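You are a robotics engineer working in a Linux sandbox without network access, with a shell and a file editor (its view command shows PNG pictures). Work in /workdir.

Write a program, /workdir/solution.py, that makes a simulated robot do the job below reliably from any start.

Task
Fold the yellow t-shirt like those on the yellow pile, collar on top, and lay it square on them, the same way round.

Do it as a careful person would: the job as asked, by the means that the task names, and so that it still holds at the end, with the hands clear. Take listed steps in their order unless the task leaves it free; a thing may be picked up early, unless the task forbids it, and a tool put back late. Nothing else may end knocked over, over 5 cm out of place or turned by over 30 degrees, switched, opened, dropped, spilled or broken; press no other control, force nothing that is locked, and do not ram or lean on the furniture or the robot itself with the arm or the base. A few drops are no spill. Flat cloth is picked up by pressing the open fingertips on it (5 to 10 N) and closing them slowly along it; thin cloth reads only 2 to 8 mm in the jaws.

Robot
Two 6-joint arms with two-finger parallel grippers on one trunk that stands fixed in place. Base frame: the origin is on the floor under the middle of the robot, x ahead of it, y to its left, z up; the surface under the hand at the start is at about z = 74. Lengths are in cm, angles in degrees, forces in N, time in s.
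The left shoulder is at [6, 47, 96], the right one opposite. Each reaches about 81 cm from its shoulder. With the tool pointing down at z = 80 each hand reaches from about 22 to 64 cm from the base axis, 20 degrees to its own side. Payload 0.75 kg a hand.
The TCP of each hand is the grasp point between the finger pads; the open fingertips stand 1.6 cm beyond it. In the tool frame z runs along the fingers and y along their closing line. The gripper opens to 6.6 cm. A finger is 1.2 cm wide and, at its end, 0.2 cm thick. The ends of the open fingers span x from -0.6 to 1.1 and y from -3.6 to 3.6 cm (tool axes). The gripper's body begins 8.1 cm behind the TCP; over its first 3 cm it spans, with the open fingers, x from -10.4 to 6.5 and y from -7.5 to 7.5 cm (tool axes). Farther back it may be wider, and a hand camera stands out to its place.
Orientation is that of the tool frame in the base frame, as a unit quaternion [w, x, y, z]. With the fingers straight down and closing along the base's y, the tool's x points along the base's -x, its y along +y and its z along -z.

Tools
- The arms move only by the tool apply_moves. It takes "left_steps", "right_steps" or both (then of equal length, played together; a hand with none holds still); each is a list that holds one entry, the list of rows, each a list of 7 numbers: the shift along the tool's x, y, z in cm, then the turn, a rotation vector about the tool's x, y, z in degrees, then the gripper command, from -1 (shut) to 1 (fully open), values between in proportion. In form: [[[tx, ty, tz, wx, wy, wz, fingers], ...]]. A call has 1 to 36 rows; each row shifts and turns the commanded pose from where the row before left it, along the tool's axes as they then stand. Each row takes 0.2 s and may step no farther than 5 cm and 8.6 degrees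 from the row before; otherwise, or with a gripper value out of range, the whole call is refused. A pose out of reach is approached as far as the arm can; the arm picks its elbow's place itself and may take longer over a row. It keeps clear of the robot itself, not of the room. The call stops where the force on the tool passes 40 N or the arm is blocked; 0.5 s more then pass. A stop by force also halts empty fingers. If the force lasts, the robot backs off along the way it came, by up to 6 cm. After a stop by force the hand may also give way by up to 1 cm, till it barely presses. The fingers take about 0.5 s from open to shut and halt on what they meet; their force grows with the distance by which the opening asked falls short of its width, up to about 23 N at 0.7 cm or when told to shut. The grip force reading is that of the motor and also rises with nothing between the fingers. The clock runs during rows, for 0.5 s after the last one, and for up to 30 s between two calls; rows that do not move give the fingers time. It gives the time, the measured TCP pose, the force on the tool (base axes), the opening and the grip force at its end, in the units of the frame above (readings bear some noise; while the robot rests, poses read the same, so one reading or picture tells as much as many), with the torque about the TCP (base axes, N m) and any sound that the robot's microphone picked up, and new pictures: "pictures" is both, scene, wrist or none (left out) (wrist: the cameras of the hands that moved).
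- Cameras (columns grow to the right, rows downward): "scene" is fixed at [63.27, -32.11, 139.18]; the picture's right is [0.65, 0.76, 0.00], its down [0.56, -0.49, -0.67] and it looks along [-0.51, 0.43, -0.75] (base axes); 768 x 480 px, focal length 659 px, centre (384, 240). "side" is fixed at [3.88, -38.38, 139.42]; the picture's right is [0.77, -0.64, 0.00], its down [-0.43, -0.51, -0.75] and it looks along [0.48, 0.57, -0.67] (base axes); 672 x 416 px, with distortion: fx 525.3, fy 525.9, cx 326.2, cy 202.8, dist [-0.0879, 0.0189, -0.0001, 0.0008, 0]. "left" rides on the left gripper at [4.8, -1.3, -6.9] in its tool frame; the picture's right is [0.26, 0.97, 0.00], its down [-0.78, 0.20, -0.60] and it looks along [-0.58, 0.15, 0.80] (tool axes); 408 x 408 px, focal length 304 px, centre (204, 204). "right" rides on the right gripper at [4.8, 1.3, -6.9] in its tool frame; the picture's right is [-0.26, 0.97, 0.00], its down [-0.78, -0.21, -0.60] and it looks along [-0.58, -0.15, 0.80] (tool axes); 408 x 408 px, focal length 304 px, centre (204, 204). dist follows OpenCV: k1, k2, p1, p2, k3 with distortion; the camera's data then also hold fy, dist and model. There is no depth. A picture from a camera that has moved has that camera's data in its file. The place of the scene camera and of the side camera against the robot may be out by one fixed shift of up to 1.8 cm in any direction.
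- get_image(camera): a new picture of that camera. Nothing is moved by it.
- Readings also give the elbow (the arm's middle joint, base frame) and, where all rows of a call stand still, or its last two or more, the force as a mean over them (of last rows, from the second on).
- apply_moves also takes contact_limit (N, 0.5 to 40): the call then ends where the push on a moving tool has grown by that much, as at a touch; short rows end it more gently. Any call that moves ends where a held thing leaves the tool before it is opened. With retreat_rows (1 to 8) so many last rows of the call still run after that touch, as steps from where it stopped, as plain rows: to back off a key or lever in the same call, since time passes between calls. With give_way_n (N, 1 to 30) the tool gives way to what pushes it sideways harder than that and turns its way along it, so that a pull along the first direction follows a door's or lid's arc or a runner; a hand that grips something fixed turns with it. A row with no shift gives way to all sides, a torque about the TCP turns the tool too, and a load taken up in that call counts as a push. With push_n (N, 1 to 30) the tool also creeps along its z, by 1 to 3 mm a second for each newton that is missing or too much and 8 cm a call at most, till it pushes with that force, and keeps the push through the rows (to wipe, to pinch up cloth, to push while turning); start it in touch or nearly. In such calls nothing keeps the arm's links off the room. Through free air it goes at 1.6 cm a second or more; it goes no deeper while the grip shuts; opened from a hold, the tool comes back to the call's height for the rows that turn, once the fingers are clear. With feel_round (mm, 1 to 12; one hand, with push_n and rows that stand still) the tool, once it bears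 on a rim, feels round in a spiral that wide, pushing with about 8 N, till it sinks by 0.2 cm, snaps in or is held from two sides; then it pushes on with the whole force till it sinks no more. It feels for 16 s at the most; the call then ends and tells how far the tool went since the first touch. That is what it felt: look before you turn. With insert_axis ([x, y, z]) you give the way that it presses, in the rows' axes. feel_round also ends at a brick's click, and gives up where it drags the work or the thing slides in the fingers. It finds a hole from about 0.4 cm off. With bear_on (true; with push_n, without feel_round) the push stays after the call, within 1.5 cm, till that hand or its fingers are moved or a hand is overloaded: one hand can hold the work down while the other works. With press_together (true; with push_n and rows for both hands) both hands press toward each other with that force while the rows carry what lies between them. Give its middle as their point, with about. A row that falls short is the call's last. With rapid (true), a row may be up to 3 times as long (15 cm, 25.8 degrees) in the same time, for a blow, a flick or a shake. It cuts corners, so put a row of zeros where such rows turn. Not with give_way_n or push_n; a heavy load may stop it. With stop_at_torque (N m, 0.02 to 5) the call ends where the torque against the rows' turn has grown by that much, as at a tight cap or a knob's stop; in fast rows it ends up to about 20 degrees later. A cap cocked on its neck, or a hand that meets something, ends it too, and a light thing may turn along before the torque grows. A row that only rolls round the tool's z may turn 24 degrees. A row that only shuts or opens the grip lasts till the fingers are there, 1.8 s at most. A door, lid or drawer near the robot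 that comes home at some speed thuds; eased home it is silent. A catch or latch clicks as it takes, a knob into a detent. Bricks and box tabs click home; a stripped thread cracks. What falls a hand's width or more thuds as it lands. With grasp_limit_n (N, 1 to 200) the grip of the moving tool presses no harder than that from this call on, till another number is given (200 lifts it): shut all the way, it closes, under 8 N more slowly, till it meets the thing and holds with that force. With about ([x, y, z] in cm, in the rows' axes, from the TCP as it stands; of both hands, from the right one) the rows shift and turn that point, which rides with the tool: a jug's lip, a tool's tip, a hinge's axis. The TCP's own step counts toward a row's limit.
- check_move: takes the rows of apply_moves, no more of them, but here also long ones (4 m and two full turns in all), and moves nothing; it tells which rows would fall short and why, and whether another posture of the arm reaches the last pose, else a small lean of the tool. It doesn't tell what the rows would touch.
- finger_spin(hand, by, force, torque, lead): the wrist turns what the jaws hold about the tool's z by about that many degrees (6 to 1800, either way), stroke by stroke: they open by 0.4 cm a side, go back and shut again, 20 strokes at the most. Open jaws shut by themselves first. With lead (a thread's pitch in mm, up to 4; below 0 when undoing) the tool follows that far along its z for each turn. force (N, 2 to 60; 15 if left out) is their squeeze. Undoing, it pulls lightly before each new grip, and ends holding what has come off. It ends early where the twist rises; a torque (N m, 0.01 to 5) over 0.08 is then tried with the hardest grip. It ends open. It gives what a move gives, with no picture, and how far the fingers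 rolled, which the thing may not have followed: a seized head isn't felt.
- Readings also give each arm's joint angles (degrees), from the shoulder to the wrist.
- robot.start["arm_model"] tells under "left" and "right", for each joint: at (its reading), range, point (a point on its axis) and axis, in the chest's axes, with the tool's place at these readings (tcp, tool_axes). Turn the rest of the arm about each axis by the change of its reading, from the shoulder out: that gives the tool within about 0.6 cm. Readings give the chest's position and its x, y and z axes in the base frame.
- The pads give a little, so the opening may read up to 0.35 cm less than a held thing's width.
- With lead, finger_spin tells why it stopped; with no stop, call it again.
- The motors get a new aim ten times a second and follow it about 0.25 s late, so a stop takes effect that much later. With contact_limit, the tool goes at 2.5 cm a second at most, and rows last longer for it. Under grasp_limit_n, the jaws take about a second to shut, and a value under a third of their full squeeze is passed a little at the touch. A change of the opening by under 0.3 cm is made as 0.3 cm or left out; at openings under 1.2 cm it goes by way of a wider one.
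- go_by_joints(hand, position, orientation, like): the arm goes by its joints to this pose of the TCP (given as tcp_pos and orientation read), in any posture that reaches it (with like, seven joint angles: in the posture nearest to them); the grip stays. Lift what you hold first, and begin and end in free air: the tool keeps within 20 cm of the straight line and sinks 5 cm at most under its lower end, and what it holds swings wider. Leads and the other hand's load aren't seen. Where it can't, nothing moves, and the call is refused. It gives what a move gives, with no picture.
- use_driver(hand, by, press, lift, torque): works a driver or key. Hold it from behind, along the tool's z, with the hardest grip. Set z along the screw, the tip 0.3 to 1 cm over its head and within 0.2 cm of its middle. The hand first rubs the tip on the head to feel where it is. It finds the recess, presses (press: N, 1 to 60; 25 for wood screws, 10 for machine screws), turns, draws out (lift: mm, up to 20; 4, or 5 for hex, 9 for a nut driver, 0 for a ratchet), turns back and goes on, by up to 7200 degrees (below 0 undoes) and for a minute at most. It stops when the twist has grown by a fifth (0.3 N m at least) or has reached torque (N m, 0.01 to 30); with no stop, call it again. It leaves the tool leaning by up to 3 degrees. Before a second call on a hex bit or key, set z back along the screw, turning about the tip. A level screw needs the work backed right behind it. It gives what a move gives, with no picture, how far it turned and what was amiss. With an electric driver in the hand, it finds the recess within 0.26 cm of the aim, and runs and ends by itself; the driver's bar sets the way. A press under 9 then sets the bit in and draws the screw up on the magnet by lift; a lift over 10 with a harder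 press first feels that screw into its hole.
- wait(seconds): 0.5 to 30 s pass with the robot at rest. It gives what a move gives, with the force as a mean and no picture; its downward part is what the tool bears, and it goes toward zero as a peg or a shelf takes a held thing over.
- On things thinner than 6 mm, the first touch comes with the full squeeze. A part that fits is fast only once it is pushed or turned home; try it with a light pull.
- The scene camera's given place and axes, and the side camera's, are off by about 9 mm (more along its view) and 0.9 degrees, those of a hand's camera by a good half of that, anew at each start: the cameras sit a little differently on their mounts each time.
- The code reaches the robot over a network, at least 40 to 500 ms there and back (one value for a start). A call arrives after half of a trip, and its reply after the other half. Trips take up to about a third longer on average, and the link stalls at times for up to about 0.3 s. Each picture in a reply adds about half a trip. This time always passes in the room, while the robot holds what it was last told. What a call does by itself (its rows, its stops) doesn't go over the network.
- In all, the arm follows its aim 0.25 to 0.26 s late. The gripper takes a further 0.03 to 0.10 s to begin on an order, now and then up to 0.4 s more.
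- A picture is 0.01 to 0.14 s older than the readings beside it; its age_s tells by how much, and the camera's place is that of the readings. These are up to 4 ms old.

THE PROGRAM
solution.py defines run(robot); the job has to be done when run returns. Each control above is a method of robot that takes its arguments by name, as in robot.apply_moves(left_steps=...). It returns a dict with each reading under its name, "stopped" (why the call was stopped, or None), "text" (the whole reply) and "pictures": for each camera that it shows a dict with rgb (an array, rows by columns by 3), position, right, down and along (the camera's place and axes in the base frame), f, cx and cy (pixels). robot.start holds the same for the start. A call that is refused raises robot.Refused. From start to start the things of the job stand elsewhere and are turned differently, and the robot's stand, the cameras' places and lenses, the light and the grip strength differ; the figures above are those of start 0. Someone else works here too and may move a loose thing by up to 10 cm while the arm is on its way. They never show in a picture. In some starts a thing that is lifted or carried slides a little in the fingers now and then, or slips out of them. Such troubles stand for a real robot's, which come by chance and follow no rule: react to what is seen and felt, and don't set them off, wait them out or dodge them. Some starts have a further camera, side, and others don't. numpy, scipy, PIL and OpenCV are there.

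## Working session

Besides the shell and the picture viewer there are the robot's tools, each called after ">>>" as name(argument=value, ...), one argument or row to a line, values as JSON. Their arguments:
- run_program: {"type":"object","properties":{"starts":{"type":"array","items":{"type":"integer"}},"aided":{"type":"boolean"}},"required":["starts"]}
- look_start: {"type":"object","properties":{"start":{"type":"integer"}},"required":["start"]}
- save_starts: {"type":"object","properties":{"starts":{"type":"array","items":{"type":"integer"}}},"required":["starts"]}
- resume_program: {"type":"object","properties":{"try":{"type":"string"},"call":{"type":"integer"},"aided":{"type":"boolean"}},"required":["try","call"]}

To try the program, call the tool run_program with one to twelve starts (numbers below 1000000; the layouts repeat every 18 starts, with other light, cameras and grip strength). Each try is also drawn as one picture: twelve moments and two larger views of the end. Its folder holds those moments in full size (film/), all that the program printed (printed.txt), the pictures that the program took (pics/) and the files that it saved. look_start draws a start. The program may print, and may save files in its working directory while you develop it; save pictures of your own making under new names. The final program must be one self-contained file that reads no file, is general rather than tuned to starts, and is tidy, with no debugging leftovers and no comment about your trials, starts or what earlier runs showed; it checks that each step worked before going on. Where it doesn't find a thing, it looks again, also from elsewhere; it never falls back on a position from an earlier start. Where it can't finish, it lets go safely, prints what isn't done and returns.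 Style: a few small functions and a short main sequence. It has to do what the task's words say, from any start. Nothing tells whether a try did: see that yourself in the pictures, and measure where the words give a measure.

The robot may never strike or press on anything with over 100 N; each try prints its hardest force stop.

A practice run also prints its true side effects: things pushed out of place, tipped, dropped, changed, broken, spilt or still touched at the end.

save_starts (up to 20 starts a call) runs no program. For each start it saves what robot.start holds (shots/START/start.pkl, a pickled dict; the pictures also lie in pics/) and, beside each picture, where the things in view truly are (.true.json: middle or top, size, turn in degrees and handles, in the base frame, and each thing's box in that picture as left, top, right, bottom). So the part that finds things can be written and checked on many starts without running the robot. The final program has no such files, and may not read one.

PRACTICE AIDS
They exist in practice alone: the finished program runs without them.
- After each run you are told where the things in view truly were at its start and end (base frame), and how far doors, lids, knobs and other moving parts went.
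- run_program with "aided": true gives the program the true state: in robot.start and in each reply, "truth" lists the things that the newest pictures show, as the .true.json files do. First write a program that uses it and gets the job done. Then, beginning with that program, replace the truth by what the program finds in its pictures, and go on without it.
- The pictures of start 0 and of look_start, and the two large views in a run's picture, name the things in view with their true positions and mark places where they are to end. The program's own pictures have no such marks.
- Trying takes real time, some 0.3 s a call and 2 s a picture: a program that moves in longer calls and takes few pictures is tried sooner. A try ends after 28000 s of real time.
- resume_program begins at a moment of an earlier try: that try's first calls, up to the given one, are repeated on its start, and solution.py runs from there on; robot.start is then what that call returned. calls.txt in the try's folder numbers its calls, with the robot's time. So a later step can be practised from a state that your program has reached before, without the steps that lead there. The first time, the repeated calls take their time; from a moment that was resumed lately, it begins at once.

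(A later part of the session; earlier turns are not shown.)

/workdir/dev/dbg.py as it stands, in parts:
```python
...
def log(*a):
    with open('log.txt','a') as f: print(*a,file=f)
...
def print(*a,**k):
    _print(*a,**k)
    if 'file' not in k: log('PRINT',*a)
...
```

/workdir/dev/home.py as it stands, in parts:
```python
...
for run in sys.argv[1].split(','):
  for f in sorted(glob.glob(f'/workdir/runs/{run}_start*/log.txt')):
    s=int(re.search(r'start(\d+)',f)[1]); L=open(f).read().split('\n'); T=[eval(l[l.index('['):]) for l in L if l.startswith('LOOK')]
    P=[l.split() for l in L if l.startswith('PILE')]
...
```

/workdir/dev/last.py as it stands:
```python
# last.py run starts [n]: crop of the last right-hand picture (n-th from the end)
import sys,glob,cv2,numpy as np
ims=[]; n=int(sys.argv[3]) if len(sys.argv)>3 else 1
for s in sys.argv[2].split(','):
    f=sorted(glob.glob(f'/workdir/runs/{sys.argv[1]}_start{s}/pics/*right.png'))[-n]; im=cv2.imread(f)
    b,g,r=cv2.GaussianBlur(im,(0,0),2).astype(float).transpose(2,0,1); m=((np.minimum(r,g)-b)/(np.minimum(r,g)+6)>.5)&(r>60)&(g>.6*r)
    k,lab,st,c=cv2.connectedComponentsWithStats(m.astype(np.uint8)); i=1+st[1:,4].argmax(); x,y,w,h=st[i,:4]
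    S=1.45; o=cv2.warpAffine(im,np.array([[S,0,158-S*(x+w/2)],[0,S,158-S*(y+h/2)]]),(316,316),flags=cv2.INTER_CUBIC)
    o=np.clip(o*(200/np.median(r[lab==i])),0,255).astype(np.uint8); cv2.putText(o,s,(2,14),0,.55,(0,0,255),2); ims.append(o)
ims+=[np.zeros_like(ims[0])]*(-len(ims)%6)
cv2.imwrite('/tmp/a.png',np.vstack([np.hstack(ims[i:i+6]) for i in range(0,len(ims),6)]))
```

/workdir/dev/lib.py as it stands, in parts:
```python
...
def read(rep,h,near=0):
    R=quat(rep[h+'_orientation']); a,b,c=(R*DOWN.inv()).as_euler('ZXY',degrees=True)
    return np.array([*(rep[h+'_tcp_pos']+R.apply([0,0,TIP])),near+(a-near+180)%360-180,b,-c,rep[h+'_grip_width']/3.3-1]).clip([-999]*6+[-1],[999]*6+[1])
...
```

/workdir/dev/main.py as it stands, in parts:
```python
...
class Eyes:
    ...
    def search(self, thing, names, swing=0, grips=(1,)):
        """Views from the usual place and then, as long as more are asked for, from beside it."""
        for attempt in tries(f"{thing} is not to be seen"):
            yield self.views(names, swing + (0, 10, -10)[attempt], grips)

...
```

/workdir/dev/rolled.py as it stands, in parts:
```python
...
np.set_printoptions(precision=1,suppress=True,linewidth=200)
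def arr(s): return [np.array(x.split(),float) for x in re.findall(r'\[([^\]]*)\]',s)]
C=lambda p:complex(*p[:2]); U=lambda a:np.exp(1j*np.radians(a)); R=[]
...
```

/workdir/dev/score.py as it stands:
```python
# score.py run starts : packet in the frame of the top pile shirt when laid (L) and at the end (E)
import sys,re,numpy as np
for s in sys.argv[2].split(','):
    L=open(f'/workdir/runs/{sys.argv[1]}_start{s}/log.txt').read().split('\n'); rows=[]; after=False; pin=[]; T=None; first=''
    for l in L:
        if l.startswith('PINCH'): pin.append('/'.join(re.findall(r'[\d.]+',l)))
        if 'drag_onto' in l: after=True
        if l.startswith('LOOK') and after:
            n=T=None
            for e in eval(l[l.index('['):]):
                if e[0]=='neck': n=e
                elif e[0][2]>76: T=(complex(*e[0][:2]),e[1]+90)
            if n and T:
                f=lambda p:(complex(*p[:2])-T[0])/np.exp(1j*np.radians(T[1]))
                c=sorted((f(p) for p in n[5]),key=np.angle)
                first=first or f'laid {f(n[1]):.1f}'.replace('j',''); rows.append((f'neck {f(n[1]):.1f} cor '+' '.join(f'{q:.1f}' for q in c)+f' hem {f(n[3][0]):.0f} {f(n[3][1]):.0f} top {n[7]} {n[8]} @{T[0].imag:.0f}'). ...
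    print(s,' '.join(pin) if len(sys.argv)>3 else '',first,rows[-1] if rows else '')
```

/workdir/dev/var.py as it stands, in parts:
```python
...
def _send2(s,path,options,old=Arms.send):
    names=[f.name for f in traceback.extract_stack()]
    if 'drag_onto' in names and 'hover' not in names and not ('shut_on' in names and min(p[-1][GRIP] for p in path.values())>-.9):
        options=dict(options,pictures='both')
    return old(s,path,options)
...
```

View /tmp/a.png

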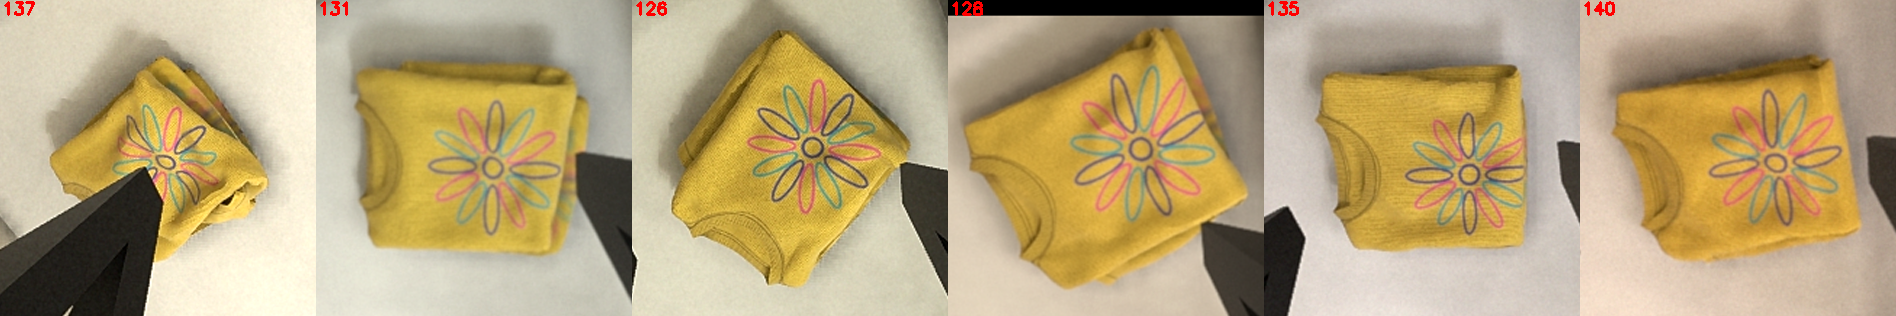

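>>> run_program(
  starts=[137,131,126,143,144,145,146,147,148,149,150,151],
  aided=true,
)

```text
start 137: the program ran to its end; ended at 429 s after 168 calls; force stops 0; side effects: none; picture: runs/037_start137/film.png
truly, at the start (base frame, cm): yellow t-shirt middle [46.7, -8.0, 74.2], its own corners (two of the hem, then the upper outer ends) [[70.7, -23.4, 74.2], [68.9, 9.8, 74.2], [33.9, 16.6, 74.3], [36.5, -33.8, 74.3]], the middle of its top edge [26.4, -9.1, 74.2], 100% lying open; letter cube middle [31.1, 27.8, 75.6], turned -86.0 degrees; round bead middle [35.5, 30.2, 75.7], turned -74.0 degrees; letter cube middle [31.1, 32.6, 75.6], turned -90.0 degrees; beadable pen middle [45.8, 35.0, 83.0], turned -90.0 degrees; end ball middle [35.5, 35.0, 75.7], turned -90.0 degrees; pin board middle [33.3, 35.0, 74.7], turned -90.0 degrees; letter cube middle [31.1, 37.4, 75.6], turned -94.0 degrees; round bead middle [35.5, 39.8, 75.7], turned -82.0 degrees; folded yellow t-shirt middle [58.3, -47.7, 77.1], turned -89.0 degrees; letter cube middle [31.1, 42.2, 75.6], turned -98.0 degrees; folded yellow t-shirt middle [58.2, -48.5, 75.0], turned -91.0 degrees
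truly, at the end (base frame, cm): yellow t-shirt middle [56.7, -47.8, 79.4], its own corners (two of the hem, then the upper outer ends) [[61.8, -39.8, 78.2], [57.2, -53.8, 80.2], [62.5, -43.3, 79.4], [62.4, -51.7, 79.4]], the middle of its top edge [67.9, -47.7, 78.3], 28% lying open; letter cube middle [31.1, 27.8, 75.6], turned -86.0 degrees; letter cube middle [31.1, 32.6, 75.6], turned -90.0 degrees; round bead middle [35.5, 30.2, 75.7], turned -74.0 degrees; beadable pen middle [45.8, 35.0, 83.0], turned -90.0 degrees; end ball middle [35.5, 35.0, 75.7], turned -90.0 degrees; letter cube middle [31.1, 37.4, 75.6], turned -94.0 degrees; pin board middle [33.3, 35.0, 74.7], turned -90.0 degrees; round bead middle [35.5, 39.8, 75.7], turned -82.0 degrees; letter cube middle [31.1, 42.2, 75.6], turned -98.0 degrees

start 131: the program ran to its end; ended at 473 s after 153 calls; force stops 0; side effects: none; picture: runs/037_start131/film.png
truly, at the start (base frame, cm): yellow t-shirt middle [41.7, 2.0, 74.2], its own corners (two of the hem, then the upper outer ends) [[65.7, -13.5, 74.2], [63.9, 19.8, 74.2], [28.9, 26.6, 74.3], [31.5, -23.8, 74.3]], the middle of its top edge [21.4, 0.9, 74.2], 100% lying open; letter cube middle [26.1, 37.8, 75.6], turned -86.0 degrees; round bead middle [30.5, 40.2, 75.7], turned -74.0 degrees; beadable pen middle [40.8, 45.0, 83.0], turned -90.0 degrees; letter cube middle [26.1, 42.6, 75.6], turned -90.0 degrees; end ball middle [30.5, 45.0, 75.7], turned -90.0 degrees; folded yellow t-shirt middle [38.7, -43.3, 77.1], turned -117.0 degrees; pin board middle [28.3, 45.0, 74.7], turned -90.0 degrees; folded yellow t-shirt middle [38.1, -43.5, 75.0], turned -120.0 degrees; letter cube middle [26.1, 47.4, 75.6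], turned -94.0 degrees; round bead middle [30.5, 49.8, 75.7], turned -82.0 degrees
truly, at the end (base frame, cm): yellow t-shirt middle [35.2, -42.9, 79.6], its own corners (two of the hem, then the upper outer ends) [[45.0, -41.5, 78.9], [35.6, -44.3, 79.5], [42.5, -40.3, 79.6], [39.0, -48.6, 79.3]], the middle of its top edge [45.0, -49.1, 78.3], 28% lying open; folded yellow t-shirt middle [36.4, -42.3, 77.1], turned -111.0 degrees; folded yellow t-shirt middle [36.9, -42.1, 75.0], turned -112.0 degrees; letter cube middle [26.1, 37.8, 75.6], turned -86.0 degrees; round bead middle [30.5, 40.2, 75.7], turned -74.0 degrees; beadable pen middle [40.8, 45.0, 83.0], turned -90.0 degrees

start 126: the program ran to its end; ended at 342 s after 130 calls; force stops 0; side effects: none; picture: runs/037_start126/film.png
truly, at the start (base frame, cm): yellow t-shirt middle [42.2, -7.2, 74.2], its own corners (two of the hem, then the upper outer ends) [[66.1, -22.8, 74.2], [64.6, 10.4, 74.2], [29.6, 17.4, 74.3], [31.9, -33.0, 74.3]], the middle of its top edge [21.9, -8.2, 74.2], 100% lying open; beadable pen middle [40.8, 40.0, 83.0], turned -90.0 degrees; round bead middle [30.5, 35.2, 75.7], turned -74.0 degrees; letter cube middle [26.1, 32.8, 75.6], turned -86.0 degrees; letter cube middle [26.1, 37.6, 75.6], turned -90.0 degrees; pin board middle [28.3, 40.0, 74.7], turned -90.0 degrees; folded yellow t-shirt middle [37.2, -45.5, 77.1], turned -57.0 degrees; folded yellow t-shirt middle [37.5, -46.6, 75.0], turned -59.0 degrees; leaflet middle [74.2, 36.5, 87.3], turned -90.0 degrees
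truly, at the end (base frame, cm): yellow t-shirt middle [38.5, -44.8, 79.5], its own corners (two of the hem, then the upper outer ends) [[39.8, -39.5, 79.1], [46.9, -46.7, 79.0], [41.4, -39.7, 80.2], [40.5, -42.4, 80.4]], the middle of its top edge [48.2, -40.1, 77.3], 28% lying open; folded yellow t-shirt middle [37.1, -44.5, 77.1], turned -68.0 degrees; letter cube middle [26.1, 32.8, 75.6], turned -86.0 degrees; folded yellow t-shirt middle [38.7, -43.8, 75.0], turned -67.0 degrees; pin board middle [28.3, 40.0, 74.7], turned -90.0 degrees

start 143: the program ran to its end; ended at 359 s after 139 calls; force stops 0; side effects: none; picture: runs/037_start143/film.png
truly, at the start (base frame, cm): yellow t-shirt middle [41.7, -3.0, 74.2], its own corners (two of the hem, then the upper outer ends) [[65.7, -18.5, 74.2], [63.9, 14.8, 74.2], [28.9, 21.6, 74.3], [31.5, -28.8, 74.3]], the middle of its top edge [21.4, -4.1, 74.2], 100% lying open; letter cube middle [26.1, 32.8, 75.6], turned -86.0 degrees; round bead middle [30.5, 35.2, 75.7], turned -74.0 degrees; folded yellow t-shirt middle [36.3, -45.0, 77.1], turned -118.0 degrees; beadable pen middle [40.8, 40.0, 83.0], turned -90.0 degrees; letter cube middle [26.1, 37.6, 75.6], turned -90.0 degrees; folded yellow t-shirt middle [35.6, -45.2, 75.0], turned -120.0 degrees; end ball middle [30.5, 40.0, 75.7], turned -90.0 degrees; pin board middle [28.3, 40.0, 74.7], turned -90.0 degrees; letter cube middle [26.1, 42.4, 75.6], turned -94.0 degrees; round bead middle [30.5, 44.8, 75.7], turned -82.0 degrees
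truly, at the end (base frame, cm): yellow t-shirt middle [37.3, -46.0, 79.5], its own corners (two of the hem, then the upper outer ends) [[41.3, -43.4, 79.1], [35.1, -49.8, 79.5], [43.3, -44.8, 80.2], [40.8, -51.6, 78.8]], the middle of its top edge [46.8, -49.8, 76.3], 27% lying open; folded yellow t-shirt middle [34.7, -45.7, 77.1], turned -116.0 degrees; letter cube middle [26.1, 32.8, 75.6], turned -86.0 degrees; beadable pen middle [40.8, 40.0, 83.0], turned -90.0 degrees; round bead middle [30.5, 35.2, 75.7], turned -74.0 degrees; folded yellow t-shirt middle [37.5, -45.2, 75.0], turned -117.0 degrees; letter cube middle [26.1, 37.6, 75.6], turned -90.0 degrees; end ball middle [30.5, 40.0, 75.7], turned -90.0 degrees; letter cube middle [26.1, 42.4, 75.6], turned -94.0 degrees; pin board middle [28.3, 40.0, 74.7], turned -90.0 degrees

start 144: the program ran to its end; ended at 341 s after 141 calls; force stops 0; side effects: none; picture: runs/037_start144/film.png
truly, at the start (base frame, cm): yellow t-shirt middle [42.2, -7.2, 74.2], its own corners (two of the hem, then the upper outer ends) [[66.1, -22.8, 74.2], [64.6, 10.5, 74.2], [29.6, 17.5, 74.3], [31.9, -33.0, 74.3]], the middle of its top edge [21.9, -8.1, 74.2], 100% lying open; folded yellow t-shirt middle [37.3, -45.5, 77.1], turned -57.0 degrees; folded yellow t-shirt middle [37.5, -46.6, 75.0], turned -59.0 degrees; letter cube middle [26.1, 32.8, 75.6], turned -86.0 degrees; round bead middle [30.5, 35.2, 75.7], turned -74.0 degrees; beadable pen middle [40.8, 40.0, 83.0], turned -90.0 degrees; letter cube middle [26.1, 37.6, 75.6], turned -90.0 degrees; end ball middle [30.5, 40.0, 75.7], turned -90.0 degrees; pin board middle [28.3, 40.0, 74.7], turned -90.0 degrees; letter cube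 middle [26.1, 42.4, 75.6], turned -94.0 degrees; round bead middle [30.5, 44.8, 75.7], turned -82.0 degrees; letter cube middle [26.1, 47.2, 75.6], turned -98.0 degrees
truly, at the end (base frame, cm): yellow t-shirt middle [35.8, -47.4, 79.4], its own corners (two of the hem, then the upper outer ends) [[37.9, -43.4, 79.3], [39.0, -49.0, 79.8], [40.5, -42.0, 79.5], [42.7, -47.4, 78.7]], the middle of its top edge [46.2, -42.9, 78.3], 28% lying open; folded yellow t-shirt middle [36.7, -46.9, 77.1], turned -68.0 degrees; letter cube middle [26.1, 32.8, 75.6], turned -86.0 degrees; beadable pen middle [40.8, 40.0, 83.0], turned -90.0 degrees; round bead middle [30.5, 35.2, 75.7], turned -74.0 degrees; folded yellow t-shirt middle [36.4, -46.5, 75.0], turned -70.0 degrees; letter cube middle [26.1, 37.6, 75.6], turned -90.0 degrees; end ball middle [30.5, 40.0, 75.7], turned -90.0 degrees; letter cube middle [26.1, 42.4, 75.6], turned -94.0 degrees; pin board middle [28.3, 40.0, 74.7], turned -90.0 degrees

start 145: the program ran to its end; ended at 366 s after 147 calls; force stops 0; side effects: none; picture: runs/037_start145/film.png
truly, at the start (base frame, cm): yellow t-shirt middle [41.7, 2.0, 74.2], its own corners (two of the hem, then the upper outer ends) [[65.7, -13.5, 74.2], [63.9, 19.8, 74.2], [28.9, 26.6, 74.3], [31.5, -23.8, 74.3]], the middle of its top edge [21.4, 0.9, 74.2], 100% lying open; letter cube middle [26.1, 37.8, 75.6], turned -86.0 degrees; round bead middle [30.5, 40.2, 75.7], turned -74.0 degrees; beadable pen middle [40.8, 45.0, 83.0], turned -90.0 degrees; letter cube middle [26.1, 42.6, 75.6], turned -90.0 degrees; end ball middle [30.5, 45.0, 75.7], turned -90.0 degrees; pin board middle [28.3, 45.0, 74.7], turned -90.0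 degrees; letter cube middle [26.1, 47.4, 75.6], turned -94.0 degrees; round bead middle [30.5, 49.8, 75.7], turned -82.0 degrees; folded yellow t-shirt middle [42.4, -41.2, 77.1], turned -121.0 degrees; letter cube middle [26.1, 52.2, 75.6], turned -98.0 degrees; folded yellow t-shirt middle [41.7, -41.4, 75.0], turned -124.0 degrees
truly, at the end (base frame, cm): yellow t-shirt middle [41.0, -40.9, 79.6], its own corners (two of the hem, then the upper outer ends) [[48.0, -40.9, 79.8], [47.7, -46.6, 79.3], [43.8, -42.9, 80.4], [43.3, -40.7, 80.8]], the middle of its top edge [51.3, -45.8, 78.3], 27% lying open; folded yellow t-shirt middle [42.3, -41.0, 77.1], turned -119.0 degrees; letter cube middle [26.1, 37.8, 75.6], turned -86.0 degrees; round bead middle [30.5, 40.2, 75.7], turned -74.0 degrees; folded yellow t-shirt middle [42.3, -40.4, 75.0], turned -121.0 degrees; beadable pen middle [40.8, 45.0, 83.0], turned -90.0 degrees

start 146: the program ran to its end; ended at 358 s after 131 calls; force stops 0; side effects: none; picture: runs/037_start146/film.png
truly, at the start (base frame, cm): yellow t-shirt middle [41.7, 2.0, 74.2], its own corners (two of the hem, then the upper outer ends) [[65.7, -13.4, 74.2], [63.9, 19.8, 74.2], [28.9, 26.6, 74.3], [31.5, -23.8, 74.3]], the middle of its top edge [21.4, 0.9, 74.2], 100% lying open; letter cube middle [26.1, 37.8, 75.6], turned -86.0 degrees; folded yellow t-shirt middle [34.1, -44.0, 77.1], turned -75.0 degrees; round bead middle [30.5, 40.2, 75.7], turned -74.0 degrees; beadable pen middle [40.8, 45.0, 83.0], turned -90.0 degrees; folded yellow t-shirt middle [34.3, -44.3, 75.0], turned -77.0 degrees; letter cube middle [26.1, 42.6, 75.6], turned -90.0 degrees; end ball middle [30.5, 45.0, 75.7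], turned -90.0 degrees; pin board middle [28.3, 45.0, 74.7], turned -90.0 degrees; letter cube middle [26.1, 47.4, 75.6], turned -94.0 degrees
truly, at the end (base frame, cm): yellow t-shirt middle [34.3, -44.1, 79.4], its own corners (two of the hem, then the upper outer ends) [[41.0, -37.2, 79.0], [39.4, -46.5, 79.6], [36.9, -38.9, 79.5], [39.8, -46.3, 79.8]], the middle of its top edge [45.5, -41.9, 78.3], 29% lying open; folded yellow t-shirt middle [35.2, -44.8, 77.1], turned -80.0 degrees; folded yellow t-shirt middle [35.0, -43.1, 75.0], turned -83.0 degrees; letter cube middle [26.1, 37.8, 75.6], turned -86.0 degrees; round bead middle [30.5, 40.2, 75.7], turned -74.0 degrees; beadable pen middle [40.8, 45.0, 83.0], turned -90.0 degrees; letter cube middle [26.1, 42.6, 75.6], turned -90.0 degrees

start 147: the program ran to its end; ended at 388 s after 153 calls; force stops 0; side effects: none; picture: runs/037_start147/film.png
truly, at the start (base frame, cm): yellow t-shirt middle [41.7, -3.0, 74.2], its own corners (two of the hem, then the upper outer ends) [[65.7, -18.4, 74.2], [63.9, 14.8, 74.2], [28.9, 21.6, 74.3], [31.5, -28.8, 74.3]], the middle of its top edge [21.4, -4.1, 74.2], 100% lying open; letter cube middle [26.1, 32.8, 75.6], turned -86.0 degrees; round bead middle [30.5, 35.2, 75.7], turned -74.0 degrees; beadable pen middle [40.8, 40.0, 83.0], turned -90.0 degrees; letter cube middle [26.1, 37.6, 75.6], turned -90.0 degrees; folded yellow t-shirt middle [44.6, -45.0, 77.1], turned -113.0 degrees; end ball middle [30.5, 40.0, 75.7], turned -90.0 degrees; pin board middle [28.3, 40.0, 74.7], turned -90.0 degrees; folded yellow t-shirt middle [44.0, -45.3, 75.0], turned -115.0 degrees; letter cube middle [26.1, 42.4, 75.6], turned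 -94.0 degrees; round bead middle [30.5, 44.8, 75.7], turned -82.0 degrees; letter cube middle [26.1, 47.2, 75.6], turned -98.0 degrees
truly, at the end (base frame, cm): yellow t-shirt middle [42.2, -44.6, 79.4], its own corners (two of the hem, then the upper outer ends) [[49.6, -46.7, 79.0], [45.4, -53.3, 79.0], [48.8, -42.5, 79.7], [46.0, -45.8, 80.3]], the middle of its top edge [54.5, -47.6, 78.3], 30% lying open; letter cube middle [26.1, 32.8, 75.6], turned -86.0 degrees; beadable pen middle [40.8, 40.0, 83.0], turned -90.0 degrees; round bead middle [30.5, 35.2, 75.7], turned -74.0 degrees; letter cube middle [26.1, 37.6, 75.6], turned -90.0 degrees; folded yellow t-shirt middle [43.9, -44.6, 77.1], turned -111.0 degrees; end ball middle [30.5, 40.0, 75.7], turned -90.0 degrees; letter cube middle [26.1, 42.4, 75.6], turned -94.0 degrees; pin board middle [28.3, 40.0, 74.7], turned -90.0 degrees

start 148: the program ran to its end; ended at 458 s after 169 calls; force stops 0; side effects: none; picture: runs/037_start148/film.png
truly, at the start (base frame, cm): yellow t-shirt middle [46.7, -8.0, 74.2], its own corners (two of the hem, then the upper outer ends) [[70.7, -23.5, 74.2], [68.9, 9.8, 74.2], [33.9, 16.6, 74.3], [36.5, -33.8, 74.3]], the middle of its top edge [26.4, -9.1, 74.2], 100% lying open; letter cube middle [31.1, 27.8, 75.6], turned -86.0 degrees; round bead middle [35.5, 30.2, 75.7], turned -74.0 degrees; letter cube middle [31.1, 32.6, 75.6], turned -90.0 degrees; beadable pen middle [45.8, 35.0, 83.0], turned -90.0 degrees; end ball middle [35.5, 35.0, 75.7], turned -90.0 degrees; pin board middle [33.3, 35.0, 74.7], turned -90.0 degrees; letter cube middle [31.1, 37.4, 75.6], turned -94.0 degrees; round bead middle [35.5, 39.8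, 75.7], turned -82.0 degrees
truly, at the end (base frame, cm): yellow t-shirt middle [55.4, -50.9, 79.4], its own corners (two of the hem, then the upper outer ends) [[62.9, -48.6, 79.2], [61.0, -56.4, 79.1], [60.1, -52.3, 80.2], [60.3, -50.1, 79.7]], the middle of its top edge [67.4, -55.0, 78.3], 30% lying open; letter cube middle [31.1, 27.8, 75.6], turned -86.0 degrees; letter cube middle [31.1, 32.6, 75.6], turned -90.0 degrees; round bead middle [35.5, 30.2, 75.7], turned -74.0 degrees; beadable pen middle [45.8, 35.0, 83.0], turned -90.0 degrees; end ball middle [35.5, 35.0, 75.7], turned -90.0 degrees; letter cube middle [31.1, 37.4, 75.6], turned -94.0 degrees; pin board middle [33.3, 35.0, 74.7], turned -90.0 degrees; round bead middle [35.5, 39.8, 75.7], turned -82.0 degrees

start 149: the program ran to its end; ended at 431 s after 150 calls; force stops 0; side effects: none; picture: runs/037_start149/film.png
truly, at the start (base frame, cm): yellow t-shirt middle [41.7, 2.0, 74.2], its own corners (two of the hem, then the upper outer ends) [[65.7, -13.5, 74.2], [63.9, 19.8, 74.2], [28.9, 26.6, 74.3], [31.5, -23.8, 74.3]], the middle of its top edge [21.4, 0.9, 74.2], 100% lying open; letter cube middle [26.1, 37.8, 75.6], turned -86.0 degrees; round bead middle [30.5, 40.2, 75.7], turned -74.0 degrees; beadable pen middle [40.8, 45.0, 83.0], turned -90.0 degrees; letter cube middle [26.1, 42.6, 75.6], turned -90.0 degrees; end ball middle [30.5, 45.0, 75.7], turned -90.0 degrees; folded yellow t-shirt middle [38.7, -43.3, 77.1], turned -117.0 degrees; pin board middle [28.3, 45.0, 74.7], turned -90.0 degrees; folded yellow t-shirt middle [38.1, -43.5, 75.0], turned -120.0 degrees; letter cube middle [26.1, 47.4, 75.6], turned -94.0 degrees; round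 bead middle [30.5, 49.8, 75.7], turned -82.0 degrees
truly, at the end (base frame, cm): yellow t-shirt middle [35.5, -44.1, 79.3], its own corners (two of the hem, then the upper outer ends) [[45.1, -44.9, 78.9], [40.1, -50.4, 79.2], [43.0, -42.8, 79.6], [37.2, -44.3, 80.2]], the middle of its top edge [45.7, -50.1, 78.2], 29% lying open; folded yellow t-shirt middle [36.4, -43.2, 77.1], turned -117.0 degrees; folded yellow t-shirt middle [36.8, -42.2, 75.0], turned -118.0 degrees; letter cube middle [26.1, 37.8, 75.6], turned -86.0 degrees; round bead middle [30.5, 40.2, 75.7], turned -74.0 degrees; beadable pen middle [40.8, 45.0, 83.0], turned -90.0 degrees
A move was cut short: stopped in row 1 (left hand): the force on the tool changed by as much as was asked; the commanded pose now lies on the row's line, as far along as the tool got

start 150: the program ran to its end; ended at 353 s after 137 calls; force stops 0; side effects: none; picture: runs/037_start150/film.png
truly, at the start (base frame, cm): yellow t-shirt middle [41.7, 2.0, 74.2], its own corners (two of the hem, then the upper outer ends) [[65.7, -13.5, 74.2], [63.9, 19.8, 74.2], [28.9, 26.6, 74.3], [31.5, -23.8, 74.3]], the middle of its top edge [21.4, 0.9, 74.2], 100% lying open; beadable pen middle [40.8, 45.0, 83.0], turned -90.0 degrees; round bead middle [30.5, 40.2, 75.7], turned -74.0 degrees; letter cube middle [26.1, 37.8, 75.6], turned -86.0 degrees; end ball middle [30.5, 45.0, 75.7], turned -90.0 degrees; letter cube middle [26.1, 42.6, 75.6], turned -90.0 degrees; pin board middle [28.3, 45.0, 74.7], turned -90.0 degrees; round bead middle [30.5, 49.8, 75.7], turned -82.0 degrees; letter cube middle [26.1, 47.4, 75.6], turned -94.0 degrees; folded yellow t-shirt middle [50.4,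 -37.5, 77.1], turned -76.0 degrees; leaflet middle [74.2, 41.5, 87.3], turned -90.0 degrees; letter cube middle [26.1, 52.2, 75.6], turned -98.0 degrees; folded yellow t-shirt middle [50.7, -37.7, 75.0], turned -79.0 degrees
truly, at the end (base frame, cm): yellow t-shirt middle [50.2, -37.5, 79.4], its own corners (two of the hem, then the upper outer ends) [[56.4, -32.9, 79.5], [54.6, -41.9, 79.9], [53.3, -34.4, 79.1], [56.1, -41.9, 80.3]], the middle of its top edge [60.1, -33.1, 77.9], 27% lying open; letter cube middle [26.1, 37.8, 75.6], turned -86.0 degrees; round bead middle [30.5, 40.2, 75.7], turned -74.0 degrees; beadable pen middle [40.8, 45.0, 83.0], turned -90.0 degrees; folded yellow t-shirt middle [49.5, -38.5, 77.1], turned -77.0 degrees; letter cube middle [26.1, 42.6, 75.6], turned -90.0 degrees

start 151: the program ran to its end; ended at 325 s after 137 calls; force stops 0; side effects: none; picture: runs/037_start151/film.png
truly, at the start (base frame, cm): yellow t-shirt middle [41.7, 2.0, 74.2], its own corners (two of the hem, then the upper outer ends) [[65.7, -13.5, 74.2], [63.9, 19.8, 74.2], [28.9, 26.6, 74.3], [31.5, -23.8, 74.3]], the middle of its top edge [21.4, 0.9, 74.2], 100% lying open; letter cube middle [26.1, 37.8, 75.6], turned -86.0 degrees; round bead middle [30.5, 40.2, 75.7], turned -74.0 degrees; folded yellow t-shirt middle [46.0, -45.0, 77.1], turned -71.0 degrees; letter cube middle [26.1, 42.6, 75.6], turned -90.0 degrees
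truly, at the end (base frame, cm): yellow t-shirt middle [44.0, -44.4, 78.9], its own corners (two of the hem, then the upper outer ends) [[45.7, -29.6, 75.0], [50.2, -44.2, 79.2], [49.0, -42.4, 79.8], [52.2, -44.9, 79.5]], the middle of its top edge [56.4, -42.6, 78.3], 34% lying open; folded yellow t-shirt middle [46.0, -47.1, 77.1], turned -76.0 degrees; letter cube middle [26.1, 37.8, 75.6], turned -86.0 degrees; round bead middle [30.5, 40.2, 75.7], turned -74.0 degrees; folded yellow t-shirt middle [45.8, -45.8, 75.0], turned -76.0 degrees; beadable pen middle [40.8, 45.0, 83.0], turned -90.0 degrees; letter cube middle [26.1, 42.6, 75.6], turned -90.0 degrees
Not done: the shirt lies only partly on the pile
```

```bash
cd /workdir && cp dev/main.py solution.py; S=137,131,126,143,144,145,146,147,148,149,150,151; python3 dev/score.py 037 $S 1; python3 dev/rolled.py 037; python3 dev/last.py 037 $S
```

```text
137 0.32/0.0 0.35 0.32/0.32 0.7/0.59 0.45/0.24 laid 10.5+4.0 neck 10.2+4.2 cor -9.0-6.9 10.8-5.5 6.7+13.4 -12.3+8.8 hem 3+11 0-3 top 82.1 0.27 @-12
131 0.58/0.55 0.33/0.36 0.65/0.42 0.23/0.6 0.7 laid 10.4-2.4 neck 10.5-3.3 cor -11.5-8.2 8.7-12.0 9.3+8.2 -9.4+7.5 hem 8+4 -0-2 top 82.1 0.28 @-42
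126 0.33/0.57 0.29/0.34 0.45/0.64 0.45/0.77 laid 11.9+0.8 neck 11.9-0.1 cor -9.5-9.2 12.2-9.3 11.9+7.7 -7.9+7.7 hem 4+4 8-6 top 81.8 0.28 @-44
143 0.78/0.62 0.31/0.42 0.68/0.65 0.83/0.62 laid 12.4+2.6 neck 12.7+1.6 cor -7.6-7.5 14.2-6.9 11.7+11.3 -8.2+8.4 hem 5+5 2-4 top 81.9 0.27 @-46
144 0.56/0.6 0.28/0.34 0.8/0.74 0.78/0.66 laid 10.4+1.1 neck 10.3+0.1 cor -11.1-8.3 9.5-10.5 8.6+9.5 -9.8+8.7 hem 2+3 1-3 top 81.7 0.28 @-47
145 0.31/0.34 0.28/0.34 0.68/0.74 0.68/0.65 laid 10.0+1.0 neck 10.2+0.2 cor -10.1-9.9 10.7-8.7 8.9+8.6 -11.9+7.0 hem 5+3 7-2 top 82.5 0.27 @-41
146 0.29/0.58 0.35/0.32 0.52/0.49 0.61/0.55 laid 10.4+1.9 neck 10.6+1.1 cor -9.2-9.1 10.7-7.8 9.5+10.0 -12.0+8.0 hem 7+6 4-2 top 82.0 0.29 @-45
147 0.32/0.32 0.35/0.35 0.7/0.64 0.67/0.83 0.64/0.54 laid 10.8+2.1 neck 11.0+1.0 cor -12.0-8.8 11.2-8.1 9.8+8.9 -11.3+7.0 hem 6+0 5-8 top 81.8 0.3 @-45
148 0.31/0.34 0.29/0.3 1.16/1.01 0.69/0.63 0.66/0.54 laid 9.4+1.3 neck 9.4+1.1 cor -12.6-7.3 9.8-6.8 7.5+10.8 -13.9+9.7 hem 3+6 4-2 top 81.7 0.3 @-17
149 0.32/0.35 0.32/0.32 0.54/0.62 0.7/0.62 0.7/0.54 laid 11.1-0.6 neck 11.4-1.9 cor -11.4-9.8 10.1-11.7 10.5+7.6 -9.4+7.9 hem 9+2 7-5 top 81.5 0.29 @-43
150 0.33/0.33 0.3/0.56 0.73/0.49 0.69/0.59 0.69/0.49 laid 11.4+3.5 neck 11.5+2.9 cor -8.0-8.8 12.3-6.6 10.6+10.7 -8.9+8.9 hem 8+4 4-4 top 81.5 0.27 @-38
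151 0.32/0.27 1.6/1.77 0.24/0.29 0.66/0.29 0.75/0.61 laid 11.1+2.2 neck 11.2+1.9 cor -10.2-8.7 8.6-9.4 3.9+17.1 -11.5+10.7 hem 4+17 5+2 top 81.9 0.34 @-47
run start | pre u v | L: u v z | R: u v z | tuckfold top pinch L | end L R top
[[ 37.  151.   41.6   2.4  27.   13.1  75.1  24.3  -3.9  74.2  29.7  78.2  20.8  29.3  -8.4  -6.3  82. ]
 [ 37.  144.   42.1   1.2  23.    0.8  74.2  26.2  -4.6  74.4  32.2  77.2  21.1  30.6  -7.7  -8.8  81.7]
 [ 37.  143.   41.5  -0.4  23.3   1.3  74.3  24.3  -4.   74.2  32.   77.5  20.8  28.1  -7.5 -10.5  81.8]
 [ 37.  126.   41.9   2.2  23.9   2.6  74.1  26.3  -4.4  74.3  33.2  77.2  20.6  31.5  -7.5  -4.   81.9]
 [ 37.  137.   42.8   2.   23.3   2.4  74.2  23.8  -4.6  74.3  31.5  78.   20.3  29.   -6.7 -10.1  82.2]
 [ 37.  148.   42.3   1.7  26.1   3.1  74.2  25.9  -3.2  74.5  33.2  77.4  21.1  32.5  -6.3  -5.7  81.7]
 [ 37.  145.   41.7   1.5  30.2   2.   74.2  27.8  -3.6  74.7  34.8  78.1  19.8  30.9  -5.   -2.9  82.5]
 [ 37.  147.   41.8  -2.2  25.9   0.7  74.2  26.6  -4.9  74.4  32.6  77.8  20.3  30.4  -4.8  -6.4  81.9]
 [ 37.  146.   41.9   2.9  25.2   4.1  74.1  24.   -3.9  74.4  32.5  77.2  21.   31.5  -3.4  -6.7  82. ]
 [ 37.  150.   42.8   1.   22.5   0.4  74.6  23.5  -5.3  74.7  31.   77.4  19.8  27.5  -3.4  -7.8  81.5]
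 [ 37.  149.   42.    2.2  23.2   3.4  74.3  25.1  -4.1  74.5  32.6  76.6  20.   29.3  -2.9  -4.5  81.5]
 [ 37.  131.   41.5   0.8  23.3   3.1  74.3  24.3  -0.1  74.6  31.7  77.7  20.8  28.3  -2.6 -10.4  82.2]]
```

View /tmp/a.png

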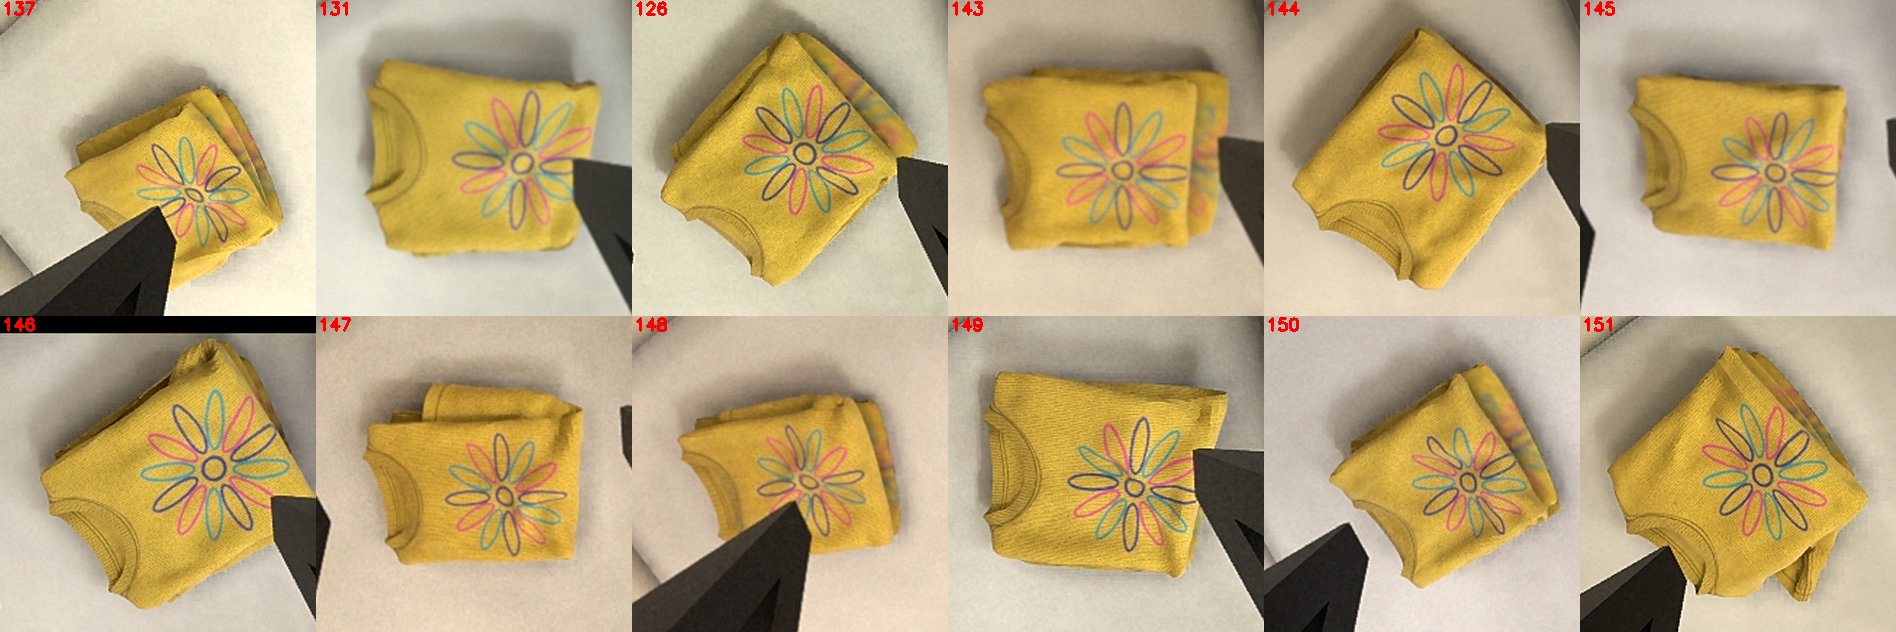

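```bash
cd /workdir && cat > dev/decomp.py <<'EOF'
# decomp.py runs: where the placement error of the last fold comes from (frame of the top pile shirt before the drag)
import re,glob,sys,numpy as np
np.set_printoptions(precision=1,suppress=True,linewidth=220)
def arr(s): return [np.array(x.split(),float) for x in re.findall(r'\[([^\]]*)\]',s)]
C=lambda p:complex(*p[:2]); U=lambda a:np.exp(1j*np.radians(a)); R=[]
for run in sys.argv[1].split(','):
  for f in sorted(glob.glob(f'/workdir/runs/{run}_start*/log.txt'),key=lambda f:int(re.search(r'start(\d+)',f)[1])):
    L=open(f).read().split('\n'); i=[k for k,l in enumerate(L) if 'drag_onto' in l]
    if not i: continue
    def items(ls): return [n for l in ls if l.startswith('LOOK') for n in eval(l[l.index('['):])]
    A=items(L[:i[0]]); B=items(L[i[0]:])
    top=lambda I:[(C(e[0]),e[1]+90) for e in I if e[0]!='neck' and e[0][2]>76]; low=lambda I:[(C(e[0]),e[1]+90) for e in I if e[0]!='neck' and e[0][2]<76]
    if not top(B): continue
    T0=top(A)[-1]; T1=top(B)[0]; g=lambda p:(p-T0[0])/U(T0[1]); g1=lambda p:(p-T1[0])/U(T1[1])
    P=[l for l in L[:i[0]] if l.startswith('PILE')][-1].split(); est=g(complex(P[2])); 
    n=[e for e in B if e[0]=='neck'][0]; n0=[e for e in A if e[0]=='neck'][-1]
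    rel=[k for k in i if 'release' in L[k]]
    if not rel: continue
    last=[arr(l) for l in L[:rel[0]] if 'drag_onto' in l][-2:]; tip=np.mean([C(a[0][:6]+a[1]) for a in last]); want=np.mean([C(a[0]) for a in last])
    cs=sorted((g1(C(p)) for p in n[5]),key=np.angle); cr=(cs[0]+cs[3])/2; fr=(cs[1]+cs[2])/2
    lo=g(low(A)[-1][0]) if low(A) else np.nan
    R.append((int(run),int(re.search(r'start(\d+)',f)[1]),T0[0].real,T0[1],g(C(n0[1])).imag,lo.real,lo.imag,est.real,est.imag,float(P[3])-T0[1],g(T1[0]).real,g(T1[0]).imag,T1[1]-T0[1],g(tip).real,g(tip).imag,cr.real,cr.imag,fr.real,fr.imag,g1(C(n[1])).real,g1(C(n[1])).imag))
R=np.array(R)
print('run st | topx az neck_v | low du dv | est du dv da | moved du dv da | tip u v | crease u v | front u v | neck u v')
for r in R[-int(sys.argv[2]) if len(sys.argv)>2 else 0:]: print(f'{r[0]:.0f} {r[1]:3.0f}',' '.join(f'{x:5.1f}'+(' |' if k in(2,4,7,10,12,14,16) else '') for k,x in enumerate(r[2:])))
print('mean  ',' '.join(f'{x:5.1f}'+(' |' if k in(2,4,7,10,12,14,16) else '') for k,x in enumerate(np.nanmean(R,0)[2:])))
print('sd    ',' '.join(f'{x:5.1f}'+(' |' if k in(2,4,7,10,12,14,16) else '') for k,x in enumerate(np.nanstd(R,0)[2:])))
EOF
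python3 dev/decomp.py 035,037
```

```text
run st | topx az neck_v | low du dv | est du dv da | moved du dv da | tip u v | crease u v | front u v | neck u v
35 108  31.4  -3.0  23.6 |  -0.3  -0.9 |  -0.6  19.5   1.1 |  -0.2   2.8  -1.0 |  -9.4  20.7 |  -0.1   9.6 |  -1.6  27.5 |  11.1  18.0
35 111  32.2  -1.0   1.4 |   0.7 -25.1 |  -1.1  -0.6   0.7 |   0.0   0.0   0.0 | -10.3   0.3 | -13.1   0.8 |   8.4   1.1 |   8.8   1.5
35 112  32.1   4.0  -4.3 |   0.2 -15.5 |  -0.2   0.0  -1.3 |  -1.0  -0.0   1.0 |  -9.3   1.2 | -11.0   1.5 |   9.2   0.0 |  10.0  -1.0
35 113  35.6  18.0  15.0 |   0.0  -0.5 |   7.1  28.0 -24.3 |   5.8  12.4   6.0 |  -1.0  32.8 |  -2.2   8.2 |   7.4  23.9 |  12.3  10.4
35 115  35.7  20.0  -0.6 |  -0.1  -0.8 |   2.1  15.4 -15.4 |   2.8  14.6 -16.0 |  -6.4  18.6 | -11.1   0.9 |   9.5   1.2 |  10.6   1.1
35 116  36.6  23.0  11.3 |   0.2  -0.8 |   6.9  27.5 -22.0 |   7.8  28.0 -21.0 |  -1.0  32.0 | -11.3   1.1 |   9.4  -0.3 |  10.1   0.8
35 117  37.8  30.0   1.8 |  -0.2  -1.1 |   6.8  23.0 -28.3 |   7.2  22.9 -26.0 |  -0.4  27.9 | -10.2   1.1 |   9.2   1.2 |  10.5   1.7
35 118  35.9  27.0   0.6 |  -0.4  -1.2 |   6.2  21.4 -28.0 |   7.2  21.6 -28.0 |  -1.0  26.3 | -11.3   1.4 |  10.1   1.6 |  11.5   1.6
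35 120  35.1  18.0  -2.4 |  -0.0  -0.7 |   1.3  14.4 -15.3 |   0.3  -3.3  -6.0 |  -7.1  17.8 |  -2.4  11.2 |  -0.0  26.7 |  10.5  16.6
35 122  32.7   3.0  -0.4 |   1.0 -20.0 |  -1.5   0.1   0.5 |   0.0   0.0   0.0 | -10.3   1.1 | -12.4   1.3 |   9.1   2.2 |  10.1   1.8
35 123  32.9  -2.0   1.6 |   2.1 -20.9 |   0.2  -0.5   0.2 |   0.0   0.0   0.0 |  -9.1   0.5 | -11.3   0.8 |   9.2   1.0 |   9.8   1.8
35 125  37.1  24.0   5.5 |  -0.1  -0.9 |   4.8  23.8 -20.9 |   5.6  23.6 -20.0 |  -3.0  27.9 | -12.0   1.6 |   9.1   1.2 |  10.4   0.4
37 126  31.8   2.0  28.2 |  -0.0  -0.5 |  -0.1  26.3  -0.5 |  -1.2  26.5  -3.0 |  -8.4  27.5 |  -8.9   0.2 |  11.9   0.1 |  11.9   0.8
37 131  35.9  17.0  14.6 |   0.1  -0.3 |   6.3  29.0 -19.2 |   6.3  28.9 -20.0 |  -1.7  32.9 | -10.2   0.1 |   9.0  -1.0 |  10.4  -2.4
37 137  34.2   4.0   0.0 |   0.3  -7.7 |  -0.3  -0.7   0.1 |   0.0   0.0   0.0 |  -9.1   0.2 |  -9.9   2.0 |   9.2   3.7 |  10.5   4.0
37 143  37.4  16.0  14.8 |  -6.9 -17.5 |   4.4  27.0  -6.5 |   1.6  27.3  -8.0 |  -4.0  29.2 |  -8.0   1.7 |  13.1   3.3 |  12.4   2.6
37 144  31.9  -2.0  27.6 |  -0.2  -0.8 |  -0.9  23.6   2.2 |  -0.1  11.5  -8.0 |  -9.3  24.6 |  -0.7   5.1 |  -4.5  23.8 |   8.1  16.7
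37 145  38.9  29.0  -0.0 |   0.1  -1.1 |   5.8  21.2 -15.5 |   4.3   8.1   6.0 |  -2.6  24.8 |  -0.9   5.9 |   5.4  21.9 |  12.2   9.9
37 146  32.1  -3.0  19.4 |  -0.3  -0.9 |  -1.5  15.0   5.8 |  -0.6  15.5   4.0 | -10.1  15.2 | -10.7   0.1 |  10.0   1.9 |  10.4   1.9
37 147  33.0  -6.0   0.7 |   2.3 -28.0 |  -0.5  -0.8   0.6 |   0.0   0.0   0.0 |  -9.1   0.4 | -11.6   0.5 |  10.1   1.9 |  10.8   2.1
37 148  32.0   5.0   9.9 |  -2.0  -0.3 |  -0.4  16.4  -9.3 |   1.3  16.2  -7.0 |  -9.2  18.7 | -13.1   1.8 |   8.6   2.2 |   9.4   1.3
37 149  35.5  20.0   5.2 |   0.1  -0.7 |   5.2  20.4 -25.5 |   3.4   8.2  -3.0 |  -2.2  25.1 |  -2.6   4.3 |   5.2  20.8 |  11.6   8.5
37 150  34.2   5.0  -1.2 |  -0.2 -10.1 |   0.3  -0.4   3.6 |  -1.0  -0.1   0.0 |  -8.5   0.2 |  -8.5   1.1 |  11.3   2.8 |  11.4   3.5
37 151  34.3   3.0   0.1 |   1.9 -18.1 |  -1.4  -0.5  -1.0 |   2.3 -15.3  19.0 |  -9.8   0.5 |  -0.5   7.3 |   5.2  26.7 |  14.2  13.9
mean    34.4  10.5   7.2 |  -0.1  -7.3 |   2.0  14.5  -9.1 |   2.2  10.4  -5.5 |  -6.3  16.9 |  -8.1   2.9 |   7.6   8.1 |  10.8   4.9
sd       2.2  11.4   9.6 |   1.7   9.2 |   3.2  11.3  11.2 |   2.9  11.9  11.0 |   3.6  12.4 |   4.5   3.2 |   4.1  10.6 |   1.3   5.9
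```

```bash
cd /workdir && grep -n "drag_onto\|SNAP" runs/037_start143/log.txt | cut -c1-260 | tail -24; ls runs/037_start143/pics | tail -42 | tr '\n' ' '
```

```text
200:SNAP 93 [([77.5, 0.8, 74.2], [[57.2, 2.2, 74.4], [55.6, -3.0, 74.1], [69.7, 1.7, 74.5], [68.3, -4.5, 74.1]]), ([34.1, 0.9], -84.0), ([34.6, 0.2], -87.0)]
202: 94 lay_on_pile/drag_onto t=246 l [ 51.1   5.7  85.6 -69.8  13.1  34.1  -1. ] off [-0.6  0.3 -2.9 -1.4 -1.2 -2.2] F [ 4.  -4.9 -2.5] w 0.73 
203: 94 lay_on_pile/drag_onto t=246 r [ 51.1  -5.2  85.8  66.  -14.   36.3  -1. ] off [-0.7 -0.2 -2.9  1.1  0.9 -2.8] F [ 5.4  5.4 -1.7] w 0.6 
204:SNAP 94 [([68.9, 2.0, 74.2], [[52.2, 4.0, 77.2], [50.8, -3.9, 79.2], [60.8, 2.8, 74.5], [59.7, -3.5, 74.1]]), ([34.1, 0.9], -84.0), ([34.6, 0.2], -87.0)]
205: 95 lay_on_pile/drag_onto t=251 l [ 30.3   6.7  85.2 -60.5  -1.7  33.2  -1. ] off [-0.2  0.5 -0.9 -0.6  0.3 -1. ] F [ 1.5 -3.5  0.6] w 0.73 
206: 95 lay_on_pile/drag_onto t=251 r [32.1 -4.2 85.3 74.9  0.5 35.3 -1. ] off [-0.4 -0.4 -1.8  0.7  0.5 -2.2] F [ 3.   5.9 -2. ] w 0.57 
207:SNAP 95 [([46.6, 5.4, 74.2], [[39.9, 7.7, 79.4], [38.6, -1.1, 79.9], [42.5, 7.8, 79.6], [43.9, 0.5, 77.8]]), ([31.4, 0.2], -82.0), ([34.4, 0.2], -87.0)]
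208: 96 lay_on_pile/drag_onto t=253 l [ 24.4   5.8  80.6 -60.4 -15.7  33.4  -1. ] off [ 0.3  0.5 -0.4 -0.   0.5 -0.5] F [ 1.6 -2.   2.2] w 0.73 
209: 96 lay_on_pile/drag_onto t=253 r [26.3 -5.1 80.6 74.5 14.1 33.9 -1. ] off [ 0.1 -0.3 -0.4  0.  -0.4 -0.6] F [0.5 3.  2.2] w 0.57 
210:SNAP 96 [([43.5, 4.4, 76.5], [[35.3, 6.8, 79.1], [33.7, -2.1, 79.5], [37.7, 6.7, 80.2], [39.5, -0.4, 78.8]]), ([31.4, 0.2], -82.0), ([34.4, 0.2], -87.0)]
211: 97 drag_onto/release/release t=260 l [ 24.4   5.8  90.2 -60.7 -15.9  33.1  -0.2] off [-0.4  1.1 -2.2  0.5  0.3 -2.7] F [ 0.1 -1.2 -2.5] w 2.65 
212: 97 drag_onto/release/release t=260 r [26.3 -5.  90.3 75.1 14.7 34.9 -0.2] off [-0.4 -0.7 -2.2 -0.4  1.  -3.1] F [ 0.5  1.2 -3.1] w 2.68 
213:SNAP 97 [([43.3, 4.5, 76.3], [[35.3, 6.8, 79.1], [33.7, -2.0, 79.5], [37.7, 6.8, 80.2], [39.5, -0.4, 78.8]]), ([31.4, 0.2], -82.0), ([34.4, 0.2], -87.0)]
122_left.json 122_left.png 122_right.json 122_right.png 122_scene.json 122_scene.png 123_left.json 123_left.png 123_right.json 123_right.png 123_scene.json 123_scene.png 124_left.json 124_left.png 124_right.json 124_right.png 124_scene.json 124_scene.png 125_left.json 125_left.png 125_right.json 125_right.png 125_scene.json 125_scene.png 126_left.json 126_left.png 126_right.json 126_right.png 126_scene.json 126_scene.png 128_left.json 128_left.png 128_right.json 128_right.png 142_left.json 142_left.png 142_right.json 142_right.png 159_right.json 159_right.png 173_right.json 173_right.png 
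```

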